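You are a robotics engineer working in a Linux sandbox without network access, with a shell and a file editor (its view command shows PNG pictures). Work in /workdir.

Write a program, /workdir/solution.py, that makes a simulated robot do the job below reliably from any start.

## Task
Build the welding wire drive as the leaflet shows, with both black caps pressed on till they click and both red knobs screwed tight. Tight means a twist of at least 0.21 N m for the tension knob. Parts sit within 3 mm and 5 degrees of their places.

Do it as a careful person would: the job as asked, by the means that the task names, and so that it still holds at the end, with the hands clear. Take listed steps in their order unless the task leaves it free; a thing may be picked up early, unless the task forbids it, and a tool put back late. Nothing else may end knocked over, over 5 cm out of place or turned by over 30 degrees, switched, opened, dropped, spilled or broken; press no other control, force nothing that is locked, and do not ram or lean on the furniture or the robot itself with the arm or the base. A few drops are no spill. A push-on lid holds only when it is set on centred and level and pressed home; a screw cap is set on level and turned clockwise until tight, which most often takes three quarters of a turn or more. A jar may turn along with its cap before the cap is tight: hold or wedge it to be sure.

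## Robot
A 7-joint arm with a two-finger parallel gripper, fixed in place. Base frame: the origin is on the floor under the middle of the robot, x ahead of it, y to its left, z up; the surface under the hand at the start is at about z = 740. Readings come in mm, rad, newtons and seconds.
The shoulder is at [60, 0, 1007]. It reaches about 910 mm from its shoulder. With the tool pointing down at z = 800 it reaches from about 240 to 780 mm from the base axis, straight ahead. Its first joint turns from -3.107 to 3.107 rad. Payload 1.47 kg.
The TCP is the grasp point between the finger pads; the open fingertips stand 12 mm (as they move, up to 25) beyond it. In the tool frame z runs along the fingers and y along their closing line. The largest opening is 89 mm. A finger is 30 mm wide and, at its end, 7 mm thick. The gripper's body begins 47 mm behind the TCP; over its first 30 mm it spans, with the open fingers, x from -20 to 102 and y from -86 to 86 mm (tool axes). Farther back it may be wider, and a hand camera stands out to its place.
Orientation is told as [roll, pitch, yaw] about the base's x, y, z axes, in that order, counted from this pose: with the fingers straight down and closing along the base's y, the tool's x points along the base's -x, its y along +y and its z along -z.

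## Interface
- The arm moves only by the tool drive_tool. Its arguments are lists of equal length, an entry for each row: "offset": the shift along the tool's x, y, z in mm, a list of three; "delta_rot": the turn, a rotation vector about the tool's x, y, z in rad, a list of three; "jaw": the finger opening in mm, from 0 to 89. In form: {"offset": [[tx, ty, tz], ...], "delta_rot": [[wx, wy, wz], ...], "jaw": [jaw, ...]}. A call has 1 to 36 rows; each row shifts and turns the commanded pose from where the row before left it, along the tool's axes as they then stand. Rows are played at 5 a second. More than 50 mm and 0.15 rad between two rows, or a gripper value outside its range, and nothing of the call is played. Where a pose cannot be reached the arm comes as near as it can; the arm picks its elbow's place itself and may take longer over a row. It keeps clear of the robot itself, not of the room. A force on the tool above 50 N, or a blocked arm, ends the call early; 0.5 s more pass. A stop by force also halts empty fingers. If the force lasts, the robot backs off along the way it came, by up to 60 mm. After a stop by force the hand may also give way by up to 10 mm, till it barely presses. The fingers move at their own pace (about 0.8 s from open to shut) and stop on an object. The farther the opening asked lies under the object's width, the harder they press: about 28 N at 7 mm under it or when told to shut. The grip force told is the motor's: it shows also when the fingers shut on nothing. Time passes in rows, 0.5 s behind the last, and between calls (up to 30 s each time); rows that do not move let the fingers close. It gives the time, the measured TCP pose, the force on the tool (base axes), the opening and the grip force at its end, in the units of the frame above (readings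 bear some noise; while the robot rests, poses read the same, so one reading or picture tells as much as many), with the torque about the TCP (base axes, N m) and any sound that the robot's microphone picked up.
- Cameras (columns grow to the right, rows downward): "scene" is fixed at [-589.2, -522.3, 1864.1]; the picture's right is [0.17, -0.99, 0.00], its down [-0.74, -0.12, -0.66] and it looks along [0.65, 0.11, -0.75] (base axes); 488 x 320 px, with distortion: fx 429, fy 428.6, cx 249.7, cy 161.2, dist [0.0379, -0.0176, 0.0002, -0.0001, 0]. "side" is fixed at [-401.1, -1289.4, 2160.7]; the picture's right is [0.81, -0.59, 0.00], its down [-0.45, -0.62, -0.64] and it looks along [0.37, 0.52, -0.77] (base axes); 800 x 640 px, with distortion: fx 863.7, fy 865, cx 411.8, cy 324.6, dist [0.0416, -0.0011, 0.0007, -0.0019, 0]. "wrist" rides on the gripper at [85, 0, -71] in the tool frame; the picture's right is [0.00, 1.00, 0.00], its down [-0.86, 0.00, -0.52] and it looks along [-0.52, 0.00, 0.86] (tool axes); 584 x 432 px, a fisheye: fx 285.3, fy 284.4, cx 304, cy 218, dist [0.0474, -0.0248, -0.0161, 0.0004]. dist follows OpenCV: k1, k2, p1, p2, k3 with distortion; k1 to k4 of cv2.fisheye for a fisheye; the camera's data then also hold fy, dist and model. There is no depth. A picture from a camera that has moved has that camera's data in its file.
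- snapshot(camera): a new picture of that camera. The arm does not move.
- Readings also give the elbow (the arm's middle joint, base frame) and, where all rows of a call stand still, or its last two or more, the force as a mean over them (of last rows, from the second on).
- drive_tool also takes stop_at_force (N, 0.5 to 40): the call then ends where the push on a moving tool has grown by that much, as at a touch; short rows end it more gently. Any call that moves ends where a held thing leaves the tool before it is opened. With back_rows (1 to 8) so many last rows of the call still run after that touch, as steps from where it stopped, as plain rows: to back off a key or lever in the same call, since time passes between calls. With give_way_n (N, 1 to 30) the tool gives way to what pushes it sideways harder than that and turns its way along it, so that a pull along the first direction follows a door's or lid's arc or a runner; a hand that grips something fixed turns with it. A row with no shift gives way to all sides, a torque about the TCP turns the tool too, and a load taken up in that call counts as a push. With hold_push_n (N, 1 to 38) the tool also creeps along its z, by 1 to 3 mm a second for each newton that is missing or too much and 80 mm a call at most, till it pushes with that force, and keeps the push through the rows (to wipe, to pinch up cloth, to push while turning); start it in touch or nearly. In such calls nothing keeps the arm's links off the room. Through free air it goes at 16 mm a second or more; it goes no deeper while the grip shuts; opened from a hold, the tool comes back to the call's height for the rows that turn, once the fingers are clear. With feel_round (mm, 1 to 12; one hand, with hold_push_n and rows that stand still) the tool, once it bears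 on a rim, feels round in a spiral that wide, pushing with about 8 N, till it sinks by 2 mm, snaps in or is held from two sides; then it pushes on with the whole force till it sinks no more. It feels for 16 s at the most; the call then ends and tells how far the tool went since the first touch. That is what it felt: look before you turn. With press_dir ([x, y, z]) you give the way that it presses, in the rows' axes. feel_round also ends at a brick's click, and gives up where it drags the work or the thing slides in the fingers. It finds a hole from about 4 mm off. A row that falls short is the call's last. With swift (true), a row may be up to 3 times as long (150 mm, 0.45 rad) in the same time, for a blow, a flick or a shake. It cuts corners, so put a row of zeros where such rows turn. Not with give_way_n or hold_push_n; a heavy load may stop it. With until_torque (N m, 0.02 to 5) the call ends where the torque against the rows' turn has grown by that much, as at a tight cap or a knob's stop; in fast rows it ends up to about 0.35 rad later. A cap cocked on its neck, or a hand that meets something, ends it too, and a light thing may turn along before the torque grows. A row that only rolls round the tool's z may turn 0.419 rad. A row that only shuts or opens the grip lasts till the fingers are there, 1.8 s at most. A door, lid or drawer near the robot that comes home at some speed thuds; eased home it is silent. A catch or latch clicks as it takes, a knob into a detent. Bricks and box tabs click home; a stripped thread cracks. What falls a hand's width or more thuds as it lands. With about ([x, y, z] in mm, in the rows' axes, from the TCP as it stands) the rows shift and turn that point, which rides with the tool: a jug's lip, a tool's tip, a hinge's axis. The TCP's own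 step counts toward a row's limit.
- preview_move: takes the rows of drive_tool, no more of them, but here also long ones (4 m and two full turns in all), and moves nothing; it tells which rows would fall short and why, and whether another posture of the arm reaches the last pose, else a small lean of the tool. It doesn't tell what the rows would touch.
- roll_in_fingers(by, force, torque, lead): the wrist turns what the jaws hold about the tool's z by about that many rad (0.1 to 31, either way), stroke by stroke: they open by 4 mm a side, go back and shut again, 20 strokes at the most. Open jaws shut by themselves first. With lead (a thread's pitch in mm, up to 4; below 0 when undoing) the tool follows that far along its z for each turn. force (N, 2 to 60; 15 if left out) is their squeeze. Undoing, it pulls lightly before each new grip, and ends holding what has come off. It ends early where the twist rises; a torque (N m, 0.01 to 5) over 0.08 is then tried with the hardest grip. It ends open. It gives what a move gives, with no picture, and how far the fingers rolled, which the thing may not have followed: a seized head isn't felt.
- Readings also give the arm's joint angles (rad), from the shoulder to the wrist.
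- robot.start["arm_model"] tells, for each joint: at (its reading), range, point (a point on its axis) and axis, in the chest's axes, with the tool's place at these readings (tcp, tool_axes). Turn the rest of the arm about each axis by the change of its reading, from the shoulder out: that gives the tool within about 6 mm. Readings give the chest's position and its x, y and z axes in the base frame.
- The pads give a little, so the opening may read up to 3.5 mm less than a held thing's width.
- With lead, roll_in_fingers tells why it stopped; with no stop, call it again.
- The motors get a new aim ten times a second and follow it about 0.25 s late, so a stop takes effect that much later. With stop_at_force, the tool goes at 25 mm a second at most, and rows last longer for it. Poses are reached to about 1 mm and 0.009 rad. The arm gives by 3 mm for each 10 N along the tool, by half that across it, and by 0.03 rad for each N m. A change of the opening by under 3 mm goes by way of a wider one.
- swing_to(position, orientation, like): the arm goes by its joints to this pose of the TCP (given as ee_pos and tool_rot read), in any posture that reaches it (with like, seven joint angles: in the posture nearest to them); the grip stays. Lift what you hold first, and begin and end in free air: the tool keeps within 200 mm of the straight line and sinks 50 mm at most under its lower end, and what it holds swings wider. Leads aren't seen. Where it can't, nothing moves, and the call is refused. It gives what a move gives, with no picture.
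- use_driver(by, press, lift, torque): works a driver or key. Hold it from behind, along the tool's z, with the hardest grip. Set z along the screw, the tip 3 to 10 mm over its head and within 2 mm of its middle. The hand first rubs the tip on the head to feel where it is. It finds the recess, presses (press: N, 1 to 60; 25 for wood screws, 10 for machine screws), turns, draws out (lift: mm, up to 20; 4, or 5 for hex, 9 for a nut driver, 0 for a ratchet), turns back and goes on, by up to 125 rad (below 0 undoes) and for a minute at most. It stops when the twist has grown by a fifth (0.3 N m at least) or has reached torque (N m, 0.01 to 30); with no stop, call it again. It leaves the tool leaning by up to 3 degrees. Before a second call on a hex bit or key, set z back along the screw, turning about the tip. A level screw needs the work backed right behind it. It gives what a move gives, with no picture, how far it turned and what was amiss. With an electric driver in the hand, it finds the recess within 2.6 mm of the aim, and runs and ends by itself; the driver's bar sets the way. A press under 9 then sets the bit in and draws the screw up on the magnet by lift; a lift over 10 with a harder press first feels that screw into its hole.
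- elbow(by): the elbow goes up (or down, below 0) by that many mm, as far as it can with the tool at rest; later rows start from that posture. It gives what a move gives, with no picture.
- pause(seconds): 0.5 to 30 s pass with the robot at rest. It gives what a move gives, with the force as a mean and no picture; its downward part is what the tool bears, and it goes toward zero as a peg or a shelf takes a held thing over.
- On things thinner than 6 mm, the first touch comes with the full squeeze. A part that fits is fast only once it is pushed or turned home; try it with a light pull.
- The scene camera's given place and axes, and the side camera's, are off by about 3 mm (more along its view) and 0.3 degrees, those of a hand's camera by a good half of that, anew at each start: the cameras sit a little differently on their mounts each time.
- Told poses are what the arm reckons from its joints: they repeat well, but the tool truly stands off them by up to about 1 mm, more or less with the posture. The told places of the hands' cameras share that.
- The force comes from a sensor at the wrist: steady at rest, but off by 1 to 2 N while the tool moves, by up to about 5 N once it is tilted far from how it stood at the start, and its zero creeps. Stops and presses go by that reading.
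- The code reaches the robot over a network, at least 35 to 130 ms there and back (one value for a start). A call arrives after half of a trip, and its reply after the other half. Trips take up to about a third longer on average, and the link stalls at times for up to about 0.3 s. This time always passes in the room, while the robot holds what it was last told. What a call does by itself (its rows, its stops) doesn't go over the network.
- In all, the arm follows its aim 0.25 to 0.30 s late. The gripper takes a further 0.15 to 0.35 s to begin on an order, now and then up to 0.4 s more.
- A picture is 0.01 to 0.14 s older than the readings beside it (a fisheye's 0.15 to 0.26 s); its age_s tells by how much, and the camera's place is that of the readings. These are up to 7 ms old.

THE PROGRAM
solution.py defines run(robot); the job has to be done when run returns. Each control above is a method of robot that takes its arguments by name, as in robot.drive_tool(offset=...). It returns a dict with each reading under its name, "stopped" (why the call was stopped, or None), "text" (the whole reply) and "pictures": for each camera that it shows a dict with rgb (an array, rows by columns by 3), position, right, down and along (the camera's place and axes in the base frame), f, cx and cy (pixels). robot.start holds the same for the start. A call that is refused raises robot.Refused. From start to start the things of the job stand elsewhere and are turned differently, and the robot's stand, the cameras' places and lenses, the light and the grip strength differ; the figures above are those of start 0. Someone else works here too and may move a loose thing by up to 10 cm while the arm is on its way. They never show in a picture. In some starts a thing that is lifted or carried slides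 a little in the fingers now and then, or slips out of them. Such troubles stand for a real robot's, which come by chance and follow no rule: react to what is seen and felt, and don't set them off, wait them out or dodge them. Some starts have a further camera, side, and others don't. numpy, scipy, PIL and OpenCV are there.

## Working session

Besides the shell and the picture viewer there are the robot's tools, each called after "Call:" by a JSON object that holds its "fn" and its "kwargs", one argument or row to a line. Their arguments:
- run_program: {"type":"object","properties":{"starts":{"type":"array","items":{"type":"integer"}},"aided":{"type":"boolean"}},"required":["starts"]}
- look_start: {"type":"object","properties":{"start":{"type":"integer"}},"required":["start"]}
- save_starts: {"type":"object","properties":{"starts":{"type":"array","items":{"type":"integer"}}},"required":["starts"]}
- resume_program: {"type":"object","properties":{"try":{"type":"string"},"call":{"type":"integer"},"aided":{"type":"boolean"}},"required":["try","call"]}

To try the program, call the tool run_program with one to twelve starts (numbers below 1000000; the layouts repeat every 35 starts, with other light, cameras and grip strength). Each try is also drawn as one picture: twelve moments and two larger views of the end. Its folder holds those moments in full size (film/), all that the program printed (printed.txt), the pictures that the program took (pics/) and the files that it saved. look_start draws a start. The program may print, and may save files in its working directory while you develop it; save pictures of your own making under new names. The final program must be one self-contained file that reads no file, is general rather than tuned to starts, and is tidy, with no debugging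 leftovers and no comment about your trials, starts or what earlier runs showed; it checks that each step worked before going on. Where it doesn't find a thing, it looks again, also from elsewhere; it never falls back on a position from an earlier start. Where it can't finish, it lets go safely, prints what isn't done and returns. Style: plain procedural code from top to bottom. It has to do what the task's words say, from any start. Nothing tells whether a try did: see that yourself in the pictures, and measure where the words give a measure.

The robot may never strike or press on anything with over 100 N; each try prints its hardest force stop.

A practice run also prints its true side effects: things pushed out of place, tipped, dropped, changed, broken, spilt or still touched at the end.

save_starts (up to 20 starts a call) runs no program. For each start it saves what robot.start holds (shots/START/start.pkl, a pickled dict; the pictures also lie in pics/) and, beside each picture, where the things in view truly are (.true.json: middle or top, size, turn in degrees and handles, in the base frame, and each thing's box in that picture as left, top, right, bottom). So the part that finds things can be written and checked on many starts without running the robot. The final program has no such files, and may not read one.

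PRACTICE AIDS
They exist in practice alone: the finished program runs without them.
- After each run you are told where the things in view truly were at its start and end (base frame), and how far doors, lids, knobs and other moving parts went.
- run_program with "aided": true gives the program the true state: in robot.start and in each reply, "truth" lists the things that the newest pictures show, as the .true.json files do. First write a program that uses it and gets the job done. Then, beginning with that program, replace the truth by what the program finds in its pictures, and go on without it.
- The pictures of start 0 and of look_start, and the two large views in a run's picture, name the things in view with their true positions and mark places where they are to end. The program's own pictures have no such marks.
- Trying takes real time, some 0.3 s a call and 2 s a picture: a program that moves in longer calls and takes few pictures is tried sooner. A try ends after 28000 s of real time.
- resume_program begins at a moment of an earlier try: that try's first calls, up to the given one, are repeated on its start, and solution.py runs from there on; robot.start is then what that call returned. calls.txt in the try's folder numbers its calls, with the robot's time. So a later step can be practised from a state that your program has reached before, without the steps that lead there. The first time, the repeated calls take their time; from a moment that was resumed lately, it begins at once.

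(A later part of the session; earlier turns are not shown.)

Call:
{"fn": "run_program", "kwargs": {
  "starts": [113,114,115,116,117,118,119,120,121,122,123,124]
}}

```text
start 113: the program ran to its end; ended at 727 s after 236 calls; force stops 0; side effects: none; picture: runs/026_start113/film.png
truly, at the start (base frame, mm): wire drive base middle [446.0, 349.0, 783.0], turned 54.0 degrees; drive pinion middle [237.0, 441.0, 752.0], turned -18.0 degrees; wire guide middle [233.0, 540.0, 757.0], turned 6.0 degrees; roll gear middle [160.0, 475.0, 752.0], turned 124.0 degrees; feed roll middle [394.0, 639.0, 747.0], turned 165.0 degrees; pressure arm middle [670.0, 316.0, 752.0], turned 5.0 degrees; wire guide middle [292.0, 492.0, 757.0], turned 91.0 degrees; roll gear middle [131.0, 659.0, 752.0], turned -85.0 degrees; feed roll middle [111.0, 540.0, 747.0], turned 49.0 degrees; pressure arm middle [721.0, -16.0, 752.0], turned 84.0 degrees; roll cap middle [630.0, 19.0, 748.0], turned 98.0 degrees; tension knob middle [673.0, 146.0, 752.0], turned 114.0 degrees; roll cap middle [764.0, 100.0, 748.0], turned 14.0 degrees; tension knob middle [568.0, 158.0, 752.0], turned 5.0 degrees
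truly, at the end (base frame, mm): wire drive base middle [446.0, 349.0, 783.0], turned 54.0 degrees; drive pinion middle [494.0, 298.0, 788.0], turned -52.0 degrees; wire guide middle [400.0, 243.0, 784.0], turned -126.0 degrees; roll gear middle [449.0, 275.0, 788.0], turned 81.0 degrees; feed roll middle [449.0, 274.0, 793.0], turned 140.0 degrees; pressure arm middle [417.0, 299.0, 800.0], turned 54.0 degrees; wire guide middle [459.0, 323.0, 784.0], turned 54.0 degrees; roll gear middle [503.0, 347.0, 788.0], turned -100.0 degrees; feed roll middle [503.0, 347.0, 793.0], turned 1.0 degrees; pressure arm middle [470.0, 372.0, 800.0], turned 54.0 degrees; roll cap middle [450.0, 275.0, 810.0], turned 133.0 degrees; tension knob middle [398.0, 273.0, 824.0], turned 115.0 degrees; roll cap middle [503.0, 347.0, 810.0], turned 46.0 degrees; tension knob middle [489.0, 397.0, 824.0], turned -11.0 degrees
The wire drive is built: caps clicked, knobs tight.

start 114: the program ran to its end; ended at 866 s after 267 calls; force stops 0; side effects: none; picture: runs/026_start114/film.png
truly, at the start (base frame, mm): wire drive base middle [421.0, 351.0, 783.0], turned -37.0 degrees; drive pinion middle [247.0, 280.0, 752.0], turned -21.0 degrees; wire guide middle [278.0, 196.0, 757.0], turned 129.0 degrees; roll gear middle [162.0, 331.0, 752.0], turned 91.0 degrees; feed roll middle [422.0, 615.0, 747.0], turned -42.0 degrees; pressure arm middle [355.0, 139.0, 752.0], turned 126.0 degrees; wire guide middle [159.0, 594.0, 757.0], turned -25.0 degrees; roll gear middle [93.0, 421.0, 752.0], turned 83.0 degrees; feed roll middle [14.0, 510.0, 747.0], turned 176.0 degrees; pressure arm middle [512.0, 86.0, 752.0], turned -167.0 degrees; roll cap middle [603.0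, -3.0, 748.0], turned -26.0 degrees; tension knob middle [625.0, -63.0, 752.0], turned 121.0 degrees; roll cap middle [632.0, 268.0, 748.0], turned 126.0 degrees; tension knob middle [642.0, 122.0, 752.0], turned -98.0 degrees
truly, at the end (base frame, mm): wire drive base middle [421.0, 350.0, 783.0], turned -37.0 degrees; drive pinion middle [370.0, 303.0, 788.0], turned -32.0 degrees; wire guide middle [395.0, 337.0, 784.0], turned 144.0 degrees; roll gear middle [419.0, 293.0, 788.0], turned -4.0 degrees; feed roll middle [418.0, 293.0, 793.0], turned -98.0 degrees; pressure arm middle [371.0, 380.0, 800.0], turned 143.0 degrees; wire guide middle [315.0, 396.0, 784.0], turned -37.0 degrees; roll gear middle [347.0, 347.0, 788.0], turned 91.0 degrees; feed roll middle [346.0, 347.0, 793.0], turned 116.0 degrees; pressure arm middle [444.0, 326.0, 800.0], turned 144.0 degrees; roll cap middle [419.0, 294.0, 811.0], turned 14.0 degrees; tension knob middle [469.0, 307.0, 824.0], turned 143.0 degrees; roll cap middle [347.0, 347.0, 810.0], turned 155.0 degrees; tension knob middle [346.0, 399.0, 824.0], turned -81.0 degrees; leaflet middle [680.0, 479.0, 873.0], turned -35.0 degrees
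The wire drive is built: caps clicked, knobs tight.

start 115: the program ran to its end; ended at 789 s after 247 calls; force stops 0; side effects: none; picture: runs/026_start115/film.png
truly, at the start (base frame, mm): wire drive base middle [398.0, -88.0, 783.0], turned 89.0 degrees; drive pinion middle [363.0, 99.0, 752.0], turned 54.0 degrees; wire guide middle [598.0, 16.0, 757.0], turned -157.0 degrees; roll gear middle [413.0, 336.0, 752.0], turned 165.0 degrees; feed roll middle [577.0, 321.0, 747.0], turned -28.0 degrees; pressure arm middle [571.0, -122.0, 752.0], turned -22.0 degrees; wire guide middle [536.0, -2.0, 757.0], turned -123.0 degrees; roll gear middle [471.0, 130.0, 752.0], turned 7.0 degrees; feed roll middle [460.0, 245.0, 747.0], turned -141.0 degrees; pressure arm middle [438.0, -366.0, 752.0], turned 178.0 degrees; roll cap middle [345.0, -438.0, 748.0], turned -24.0 degrees; tension knob middle [410.0, -276.0, 752.0], turned -35.0 degrees; roll cap middle [486.0, -296.0, 748.0], turned -25.0 degrees; tension knob middle [661.0, -208.0, 752.0], turned 165.0 degrees
truly, at the end (base frame, mm): wire drive base middle [398.0, -88.0, 783.0], turned 89.0 degrees; drive pinion middle [466.0, -102.0, 788.0], turned 23.0 degrees; wire guide middle [422.0, -201.0, 784.0], turned -91.0 degrees; roll gear middle [444.0, -147.0, 788.0], turned 85.0 degrees; feed roll middle [444.0, -146.0, 793.0], turned -81.0 degrees; pressure arm middle [404.0, -56.0, 800.0], turned -91.0 degrees; wire guide middle [424.0, -101.0, 784.0], turned -91.0 degrees; roll gear middle [445.0, -56.0, 788.0], turned -24.0 degrees; feed roll middle [445.0, -56.0, 793.0], turned -147.0 degrees; pressure arm middle [403.0, -146.0, 800.0], turned 89.0 degrees; roll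 cap middle [444.0, -146.0, 810.0], turned 12.0 degrees; tension knob middle [402.0, -178.0, 824.0], turned -52.0 degrees; roll cap middle [445.0, -56.0, 810.0], turned 5.0 degrees; tension knob middle [405.0, -24.0, 824.0], turned -171.0 degrees; leaflet middle [815.0, -22.0, 873.0], turned -92.0 degrees
The wire drive is built: caps clicked, knobs tight.

start 116: the program ran to its end; ended at 761 s after 250 calls; force stops 0; side effects: none; picture: runs/026_start116/film.png
truly, at the start (base frame, mm): wire drive base middle [365.0, 421.0, 783.0], turned -51.0 degrees; drive pinion middle [124.0, 425.0, 752.0], turned -110.0 degrees; wire guide middle [239.0, 651.0, 755.0], turned -129.0 degrees; roll gear middle [53.0, 669.0, 752.0], turned 71.0 degrees; feed roll middle [55.0, 479.0, 747.0], turned 116.0 degrees; pressure arm middle [703.0, 152.0, 752.0], turned 34.0 degrees; wire guide middle [127.0, 585.0, 757.0], turned -170.0 degrees; roll gear middle [-36.0, 570.0, 752.0], turned -71.0 degrees; feed roll middle [260.0, 266.0, 747.0], turned 134.0 degrees; pressure arm middle [516.0, 150.0, 752.0], turned 117.0 degrees; roll cap middle [453.0, 103.0, 748.0], turned 53.0 degrees; tension knob middle [396.0, 200.0, 752.0], turned -138.0 degrees; roll cap middle [607.0, 83.0, 748.0], turned -125.0 degrees; tension knob middle [634.0, 235.0, 752.0], turned -59.0 degrees
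truly, at the end (base frame, mm): wire drive base middle [365.0, 421.0, 783.0], turned -50.0 degrees; drive pinion middle [305.0, 387.0, 788.0], turned -134.0 degrees; wire guide middle [273.0, 491.0, 784.0], turned 130.0 degrees; roll gear middle [350.0, 366.0, 788.0], turned 33.0 degrees; feed roll middle [293.0, 435.0, 793.0], turned 42.0 degrees; pressure arm middle [324.0, 462.0, 800.0], turned 129.0 degrees; wire guide middle [337.0, 414.0, 784.0], turned 129.0 degrees; roll gear middle [293.0, 436.0, 788.0], turned -93.0 degrees; feed roll middle [350.0, 366.0, 793.0], turned 130.0 degrees; pressure arm middle [381.0, 392.0, 800.0], turned -50.0 degrees; roll cap middle [293.0, 435.0, 810.0], turned 101.0 degrees; tension knob middle [402.0, 367.0, 824.0], turned -160.0 degrees; roll cap middle [350.0, 366.0, 810.0], turned -83.0 degrees; tension knob middle [304.0, 486.0, 824.0], turned -40.0 degrees; leaflet middle [501.0, 637.0, 873.0], turned -51.0 degrees
The wire drive is built: caps clicked, knobs tight.

start 117: the program ran to its end; ended at 1148 s after 510 calls; force stops 0; side effects: none; picture: runs/026_start117/film.png
truly, at the start (base frame, mm): wire drive base middle [388.0, 281.0, 783.0], turned 46.0 degrees; drive pinion middle [50.0, 640.0, 752.0], turned 33.0 degrees; wire guide middle [330.0, 487.0, 757.0], turned -43.0 degrees; roll gear middle [92.0, 411.0, 752.0], turned -150.0 degrees; feed roll middle [211.0, 455.0, 747.0], turned -88.0 degrees; pressure arm middle [641.0, 10.0, 752.0], turned 128.0 degrees; wire guide middle [157.0, 355.0, 757.0], turned -1.0 degrees; roll gear middle [98.0, 535.0, 752.0], turned 133.0 degrees; feed roll middle [148.0, 717.0, 747.0], turned 65.0 degrees; pressure arm middle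 [499.0, 131.0, 752.0], turned -34.0 degrees; roll cap middle [374.0, 63.0, 748.0], turned -123.0 degrees; tension knob middle [588.0, 283.0, 752.0], turned -53.0 degrees; roll cap middle [592.0, 86.0, 748.0], turned 28.0 degrees; tension knob middle [544.0, 225.0, 752.0], turned -20.0 degrees; green plug middle [678.0, -146.0, 749.0], turned 45.0 degrees; red plug middle [729.0, -95.0, 749.0], turned 45.0 degrees
truly, at the end (base frame, mm): wire drive base middle [388.0, 281.0, 783.0], turned 46.0 degrees; drive pinion middle [428.0, 224.0, 788.0], turned -26.0 degrees; wire guide middle [397.0, 253.0, 784.0], turned -134.0 degrees; roll gear middle [444.0, 271.0, 788.0], turned -174.0 degrees; feed roll middle [444.0, 271.0, 793.0], turned -130.0 degrees; pressure arm middle [352.0, 235.0, 800.0], turned -134.0 degrees; wire guide middle [328.0, 182.0, 784.0], turned -134.0 degrees; roll gear middle [381.0, 207.0, 788.0], turned 79.0 degrees; feed roll middle [381.0, 206.0, 793.0], turned 18.0 degrees; pressure arm middle [538.0, 170.0, 752.0], turned -53.0 degrees; roll cap middle [444.0, 272.0, 810.0], turned -144.0 degrees; tension knob middle [588.0, 283.0, 752.0], turned -53.0 degrees; roll cap middle [381.0, 207.0, 810.0], turned 51.0 degrees; tension knob middle [544.0, 225.0, 752.0], turned -20.0 degrees
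Not fitted: pressure arm, tension knob, tension knob

start 118: the program ran to its end; ended at 991 s after 453 calls; force stops 0; side effects: none; picture: runs/026_start118/film.png
truly, at the start (base frame, mm): wire drive base middle [507.0, -49.0, 783.0], turned 88.0 degrees; drive pinion middle [420.0, 136.0, 752.0], turned 21.0 degrees; wire guide middle [434.0, 257.0, 755.0], turned -126.0 degrees; roll gear middle [567.0, 320.0, 752.0], turned -84.0 degrees; feed roll middle [324.0, 223.0, 747.0], turned -3.0 degrees; pressure arm middle [417.0, -360.0, 752.0], turned 83.0 degrees; wire guide middle [291.0, 356.0, 757.0], turned -59.0 degrees; roll gear middle [314.0, 12.0, 752.0], turned 39.0 degrees; feed roll middle [379.0, 354.0, 747.0], turned 36.0 degrees; pressure arm middle [337.0, -276.0, 752.0], turned -88.0 degrees; roll cap middle [479.0, -338.0, 748.0], turned -78.0 degrees; tension knob middle [330.0, -373.0, 752.0], turned -75.0 degrees; roll cap middle [576.0, -352.0, 748.0], turned 174.0 degrees; tension knob middle [589.0, -234.0, 752.0], turned -108.0 degrees; leaflet middle [772.0, -96.0, 873.0], turned -85.0 degrees
truly, at the end (base frame, mm): wire drive base middle [507.0, -49.0, 783.0], turned 88.0 degrees; drive pinion middle [575.0, -64.0, 788.0], turned -6.0 degrees; wire guide middle [529.0, -162.0, 784.0], turned 89.0 degrees; roll gear middle [555.0, -18.0, 788.0], turned -117.0 degrees; feed roll middle [551.0, -107.0, 793.0], turned -56.0 degrees; pressure arm middle [368.0, -222.0, 752.0], turned 90.0 degrees; wire guide middle [532.0, -62.0, 784.0], turned -91.0 degrees; roll gear middle [551.0, -108.0, 788.0], turned 24.0 degrees; feed roll middle [555.0, -17.0, 793.0], turned 0.0 degrees; pressure arm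 middle [510.0, -107.0, 800.0], turned -92.0 degrees; roll cap middle [551.0, -108.0, 810.0], turned -52.0 degrees; tension knob middle [330.0, -373.0, 752.0], turned -75.0 degrees; roll cap middle [555.0, -18.0, 810.0], turned -154.0 degrees; tension knob middle [589.0, -234.0, 752.0], turned -108.0 degrees; leaflet middle [772.0, -96.0, 873.0], turned -85.0 degrees
Not fitted: pressure arm, tension knob, tension knob

start 119: the program ran to its end; ended at 777 s after 245 calls; force stops 0; side effects: none; picture: runs/026_start119/film.png
truly, at the start (base frame, mm): wire drive base middle [521.0, 330.0, 783.0], turned -53.0 degrees; drive pinion middle [436.0, 568.0, 752.0], turned 72.0 degrees; wire guide middle [133.0, 580.0, 757.0], turned 47.0 degrees; roll gear middle [292.0, 396.0, 752.0], turned -137.0 degrees; feed roll middle [405.0, 655.0, 747.0], turned -24.0 degrees; pressure arm middle [557.0, -10.0, 752.0], turned -44.0 degrees; wire guide middle [345.0, 224.0, 757.0], turned 97.0 degrees; roll gear middle [176.0, 430.0, 752.0], turned 97.0 degrees; feed roll middle [250.0, 312.0, 747.0], turned 51.0 degrees; pressure arm middle [725.0, -3.0, 752.0], turned 22.0 degrees; roll cap middle [769.0, 213.0, 748.0], turned 84.0 degrees; tension knob middle [657.0, 190.0, 752.0], turned 143.0 degrees; roll cap middle [372.0, 170.0, 748.0], turned -22.0 degrees; tension knob middle [670.0, 54.0, 752.0], turned 68.0 degrees
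truly, at the end (base frame, mm): wire drive base middle [521.0, 330.0, 783.0], turned -53.0 degrees; drive pinion middle [459.0, 299.0, 788.0], turned 49.0 degrees; wire guide middle [434.0, 405.0, 784.0], turned -53.0 degrees; roll gear middle [504.0, 276.0, 788.0], turned -165.0 degrees; feed roll middle [449.0, 348.0, 793.0], turned -73.0 degrees; pressure arm middle [537.0, 301.0, 800.0], turned -53.0 degrees; wire guide middle [493.0, 324.0, 784.0], turned 127.0 degrees; roll gear middle [449.0, 348.0, 788.0], turned 65.0 degrees; feed roll middle [503.0, 276.0, 793.0], turned 54.0 degrees; pressure arm middle [482.0, 373.0, 800.0], turned 127.0 degrees; roll cap middle [503.0, 276.0, 811.0], turned 99.0 degrees; tension knob middle [463.0, 399.0, 824.0], turned 146.0 degrees; roll cap middle [450.0, 348.0, 810.0], turned -9.0 degrees; tension knob middle [556.0, 275.0, 824.0], turned 67.0 degrees
The wire drive is built: caps clicked, knobs tight.

start 120: the program ran to its end; ended at 742 s after 227 calls; force stops 0; side effects: none; picture: runs/026_start120/film.png
truly, at the start (base frame, mm): wire drive base middle [306.0, -423.0, 783.0], turned -135.0 degrees; drive pinion middle [473.0, -66.0, 752.0], turned 153.0 degrees; wire guide middle [521.0, -134.0, 757.0], turned 43.0 degrees; roll gear middle [204.0, -299.0, 752.0], turned -16.0 degrees; feed roll middle [615.0, -125.0, 747.0], turned -97.0 degrees; pressure arm middle [120.0, -548.0, 752.0], turned 22.0 degrees; wire guide middle [460.0, -200.0, 757.0], turned 154.0 degrees; roll gear middle [393.0, -133.0, 752.0], turned 85.0 degrees; feed roll middle [546.0, -358.0, 747.0], turned -71.0 degrees; pressure arm middle [-8.0, -607.0, 752.0], turned 46.0 degrees; roll cap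 middle [131.0, -345.0, 748.0], turned -79.0 degrees; tension knob middle [160.0, -618.0, 752.0], turned -51.0 degrees; roll cap middle [240.0, -748.0, 748.0], turned -63.0 degrees; tension knob middle [314.0, -618.0, 752.0], turned -60.0 degrees
truly, at the end (base frame, mm): wire drive base middle [306.0, -423.0, 783.0], turned -135.0 degrees; drive pinion middle [267.0, -366.0, 788.0], turned 102.0 degrees; wire guide middle [296.0, -396.0, 784.0], turned 45.0 degrees; roll gear middle [250.0, -413.0, 788.0], turned -33.0 degrees; feed roll middle [250.0, -413.0, 793.0], turned -105.0 degrees; pressure arm middle [279.0, -443.0, 800.0], turned 45.0 degrees; wire guide middle [368.0, -325.0, 784.0], turned -135.0 degrees; roll gear middle [315.0, -350.0, 788.0], turned 52.0 degrees; feed roll middle [314.0, -350.0, 793.0], turned -104.0 degrees; pressure arm middle [343.0, -379.0, 800.0], turned 45.0 degrees; roll cap middle [314.0, -350.0, 810.0], turned -55.0 degrees; tension knob middle [366.0, -356.0, 824.0], turned -42.0 degrees; roll cap middle [250.0, -413.0, 810.0], turned -53.0 degrees; tension knob middle [257.0, -465.0, 824.0], turned 71.0 degrees; leaflet middle [557.0, -604.0, 873.0], turned -143.0 degrees
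The wire drive is built: caps clicked, knobs tight.

start 121: the program ran to its end; ended at 1137 s after 388 calls; force stops 0; side effects: none; picture: runs/026_start121/film.png
truly, at the start (base frame, mm): wire drive base middle [595.0, 217.0, 783.0], turned -32.0 degrees; drive pinion middle [386.0, 180.0, 752.0], turned -155.0 degrees; wire guide middle [326.0, 292.0, 757.0], turned -47.0 degrees; roll gear middle [486.0, 640.0, 752.0], turned -122.0 degrees; feed roll middle [380.0, 331.0, 747.0], turned -26.0 degrees; pressure arm middle [517.0, 28.0, 752.0], turned -37.0 degrees; wire guide middle [473.0, 508.0, 757.0], turned 42.0 degrees; roll gear middle [187.0, 442.0, 752.0], turned -162.0 degrees; feed roll middle [284.0, 394.0, 747.0], turned 60.0 degrees; pressure arm middle [716.0, -43.0, 752.0], turned -127.0 degrees; roll cap middle [883.0, -49.0, 748.0], turned 38.0 degrees; tension knob middle [874.0, 190.0, 752.0], turned 27.0 degrees; roll cap middle [731.0, -109.0, 748.0], turned -147.0 degrees; tension knob middle [671.0, 7.0, 752.0], turned -16.0 degrees; leaflet middle [739.0, 489.0, 873.0], turned -50.0 degrees
truly, at the end (base frame, mm): wire drive base middle [595.0, 217.0, 783.0], turned -32.0 degrees; drive pinion middle [548.0, 165.0, 788.0], turned -166.0 degrees; wire guide middle [571.0, 201.0, 784.0], turned -30.0 degrees; roll gear middle [522.0, 207.0, 788.0], turned -170.0 degrees; feed roll middle [599.0, 161.0, 793.0], turned -88.0 degrees; pressure arm middle [620.0, 196.0, 800.0], turned -32.0 degrees; wire guide middle [485.0, 254.0, 784.0], turned -32.0 degrees; roll gear middle [598.0, 160.0, 788.0], turned 139.0 degrees; feed roll middle [522.0, 207.0, 793.0], turned 24.0 degrees; pressure arm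 middle [543.0, 243.0, 800.0], turned 148.0 degrees; roll cap middle [598.0, 160.0, 810.0], turned 133.0 degrees; tension knob middle [647.0, 178.0, 824.0], turned 6.0 degrees; roll cap middle [521.0, 207.0, 810.0], turned -113.0 degrees; tension knob middle [516.0, 259.0, 824.0], turned -30.0 degrees
The wire drive is built: caps clicked, knobs tight.

start 122: the program ran to its end; ended at 766 s after 234 calls; force stops 0; side effects: none; picture: runs/026_start122/film.png
truly, at the start (base frame, mm): wire drive base middle [429.0, 309.0, 783.0], turned 45.0 degrees; drive pinion middle [269.0, 411.0, 752.0], turned 0.0 degrees; wire guide middle [40.0, 420.0, 757.0], turned 116.0 degrees; roll gear middle [99.0, 465.0, 752.0], turned 170.0 degrees; feed roll middle [174.0, 369.0, 747.0], turned 8.0 degrees; pressure arm middle [444.0, 67.0, 752.0], turned 137.0 degrees; wire guide middle [109.0, 566.0, 757.0], turned -132.0 degrees; roll gear middle [221.0, 310.0, 752.0], turned -54.0 degrees; feed roll middle [155.0, 527.0, 747.0], turned -1.0 degrees; pressure arm middle [665.0, 84.0, 752.0], turned 140.0 degrees; roll cap middle [757.0, 246.0, 748.0], turned -12.0 degrees; tension knob middle [612.0, 3.0, 752.0], turned -33.0 degrees; roll cap middle [554.0, 37.0, 748.0], turned -13.0 degrees; tension knob middle [606.0, 168.0, 752.0], turned 23.0 degrees; leaflet middle [607.0, 568.0, 873.0], turned -46.0 degrees
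truly, at the end (base frame, mm): wire drive base middle [429.0, 309.0, 783.0], turned 45.0 degrees; drive pinion middle [468.0, 251.0, 788.0], turned -32.0 degrees; wire guide middle [439.0, 281.0, 784.0], turned 44.0 degrees; roll gear middle [421.0, 235.0, 788.0], turned 117.0 degrees; feed roll middle [421.0, 236.0, 793.0], turned -34.0 degrees; pressure arm middle [393.0, 265.0, 800.0], turned -136.0 degrees; wire guide middle [367.0, 211.0, 784.0], turned 44.0 degrees; roll gear middle [485.0, 299.0, 788.0], turned -66.0 degrees; feed roll middle [485.0, 299.0, 793.0], turned -39.0 degrees; pressure arm middle [457.0, 328.0, 800.0], turned -135.0 degrees; roll cap middle [485.0, 298.0, 810.0], turned 3.0 degrees; tension knob middle [479.0, 350.0, 824.0], turned 5.0 degrees; roll cap middle [421.0, 235.0, 811.0], turned 16.0 degrees; tension knob middle [370.0, 242.0, 824.0], turned 6.0 degrees; leaflet middle [607.0, 568.0, 873.0], turned -46.0 degrees
The wire drive is built: caps clicked, knobs tight.

start 123: the program ran to its end; ended at 1078 s after 374 calls; force stops 0; side effects: none; picture: runs/026_start123/film.png
truly, at the start (base frame, mm): wire drive base middle [356.0, 413.0, 783.0], turned -54.0 degrees; drive pinion middle [231.0, 671.0, 752.0], turned -150.0 degrees; wire guide middle [140.0, 501.0, 757.0], turned 21.0 degrees; roll gear middle [90.0, 452.0, 752.0], turned -143.0 degrees; feed roll middle [-5.0, 480.0, 747.0], turned 17.0 degrees; pressure arm middle [189.0, 342.0, 752.0], turned -58.0 degrees; wire guide middle [219.0, 791.0, 757.0], turned -137.0 degrees; roll gear middle [41.0, 638.0, 752.0], turned -12.0 degrees; feed roll middle [56.0, 731.0, 747.0], turned -37.0 degrees; pressure arm middle [501.0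, 217.0, 752.0], turned 105.0 degrees; roll cap middle [349.0, 193.0, 748.0], turned -99.0 degrees; tension knob middle [526.0, 49.0, 752.0], turned 24.0 degrees; roll cap middle [461.0, 147.0, 748.0], turned 19.0 degrees; tension knob middle [250.0, 262.0, 752.0], turned -179.0 degrees; leaflet middle [572.0, 579.0, 873.0], turned -38.0 degrees
truly, at the end (base frame, mm): wire drive base middle [356.0, 412.0, 783.0], turned -55.0 degrees; drive pinion middle [293.0, 383.0, 788.0], turned -167.0 degrees; wire guide middle [269.0, 489.0, 784.0], turned -55.0 degrees; roll gear middle [284.0, 432.0, 788.0], turned -152.0 degrees; feed roll middle [284.0, 432.0, 793.0], turned 29.0 degrees; pressure arm middle [318.0, 456.0, 800.0], turned -54.0 degrees; wire guide middle [327.0, 408.0, 784.0], turned 125.0 degrees; roll gear middle [336.0, 359.0, 788.0], turned -51.0 degrees; feed roll middle [336.0, 360.0, 793.0], turned -81.0 degrees; pressure arm middle [370.0, 383.0, 800.0], turned 126.0 degrees; roll cap middle [337.0, 359.0, 810.0], turned -80.0 degrees; tension knob middle [389.0, 357.0, 824.0], turned -129.0 degrees; roll cap middle [285.0, 432.0, 810.0], turned 61.0 degrees; tension knob middle [299.0, 482.0, 824.0], turned 165.0 degrees; leaflet middle [572.0, 579.0, 873.0], turned -38.0 degrees
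The wire drive is built: caps clicked, knobs tight.

start 124: the program ran to its end; ended at 860 s after 267 calls; force stops 0; side effects: none; picture: runs/026_start124/film.png
truly, at the start (base frame, mm): wire drive base middle [491.0, 7.0, 783.0], turned 27.0 degrees; drive pinion middle [526.0, 481.0, 752.0], turned -132.0 degrees; wire guide middle [595.0, 194.0, 757.0], turned 165.0 degrees; roll gear middle [682.0, 320.0, 752.0], turned -38.0 degrees; feed roll middle [368.0, 205.0, 747.0], turned 64.0 degrees; pressure arm middle [409.0, -207.0, 752.0], turned -102.0 degrees; wire guide middle [497.0, 233.0, 757.0], turned -78.0 degrees; roll gear middle [361.0, 376.0, 752.0], turned 166.0 degrees; feed roll middle [374.0, 447.0, 747.0], turned -172.0 degrees; pressure arm middle [376.0, -311.0, 752.0], turned -3.0 degrees; roll cap middle [481.0, -298.0, 748.0], turned 87.0 degrees; tension knob middle [721.0, -220.0, 752.0], turned -105.0 degrees; roll cap middle [631.0, -311.0, 748.0], turned 40.0 degrees; tension knob middle [429.0, -387.0, 752.0], turned -178.0 degrees
truly, at the end (base frame, mm): wire drive base middle [491.0, 7.0, 783.0], turned 27.0 degrees; drive pinion middle [510.0, -60.0, 788.0], turned 176.0 degrees; wire guide middle [491.0, -21.0, 784.0], turned 27.0 degrees; roll gear middle [540.0, -20.0, 788.0], turned -38.0 degrees; feed roll middle [459.0, -60.0, 793.0], turned 37.0 degrees; pressure arm middle [522.0, 17.0, 800.0], turned 26.0 degrees; wire guide middle [401.0, -66.0, 784.0], turned -153.0 degrees; roll gear middle [460.0, -60.0, 788.0], turned 121.0 degrees; feed roll middle [540.0, -19.0, 793.0], turned 131.0 degrees; pressure arm middle [442.0, -24.0, 800.0], turned 27.0 degrees; roll cap middle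 [460.0, -60.0, 810.0], turned 113.0 degrees; tension knob middle [551.0, 31.0, 824.0], turned -31.0 degrees; roll cap middle [541.0, -20.0, 810.0], turned 67.0 degrees; tension knob middle [413.0, -38.0, 824.0], turned -164.0 degrees; leaflet middle [800.0, 36.0, 873.0], turned -93.0 degrees
The wire drive is built: caps clicked, knobs tight.
```

```bash
cd /workdir && ls dev && wc -l solution.py
```

```text
a.py
b.py
ba.pkl
ba.py
build.sh
cam0.py
ev.py
final.py
final_v1.py
final_v2.py
final_v3.py
held.py
ins.py
lib0.py
m_cam.py
m_dev.py
m_head.py
m_motion.py
m_plan.py
m_see.py
m_tail.py
m_task.py
off.py
plan35.py
rep.py
sc.py
show.py
strays.py
sub.py
t1.py
t2.py
t20.py
t21.py
t22.py
t23.py
t24.py
t25.py
t26.py
t27.py
t28.py
t29.py
t3.py
t30.py
t31.py
t32.py
t33.py
t34.py
t35.py
t4.py
t5.py
truth35.pkl
weak.py
x_cap.py
x_check.py
x_check2.py
x_drop.py
x_press.py
1435 solution.py
```

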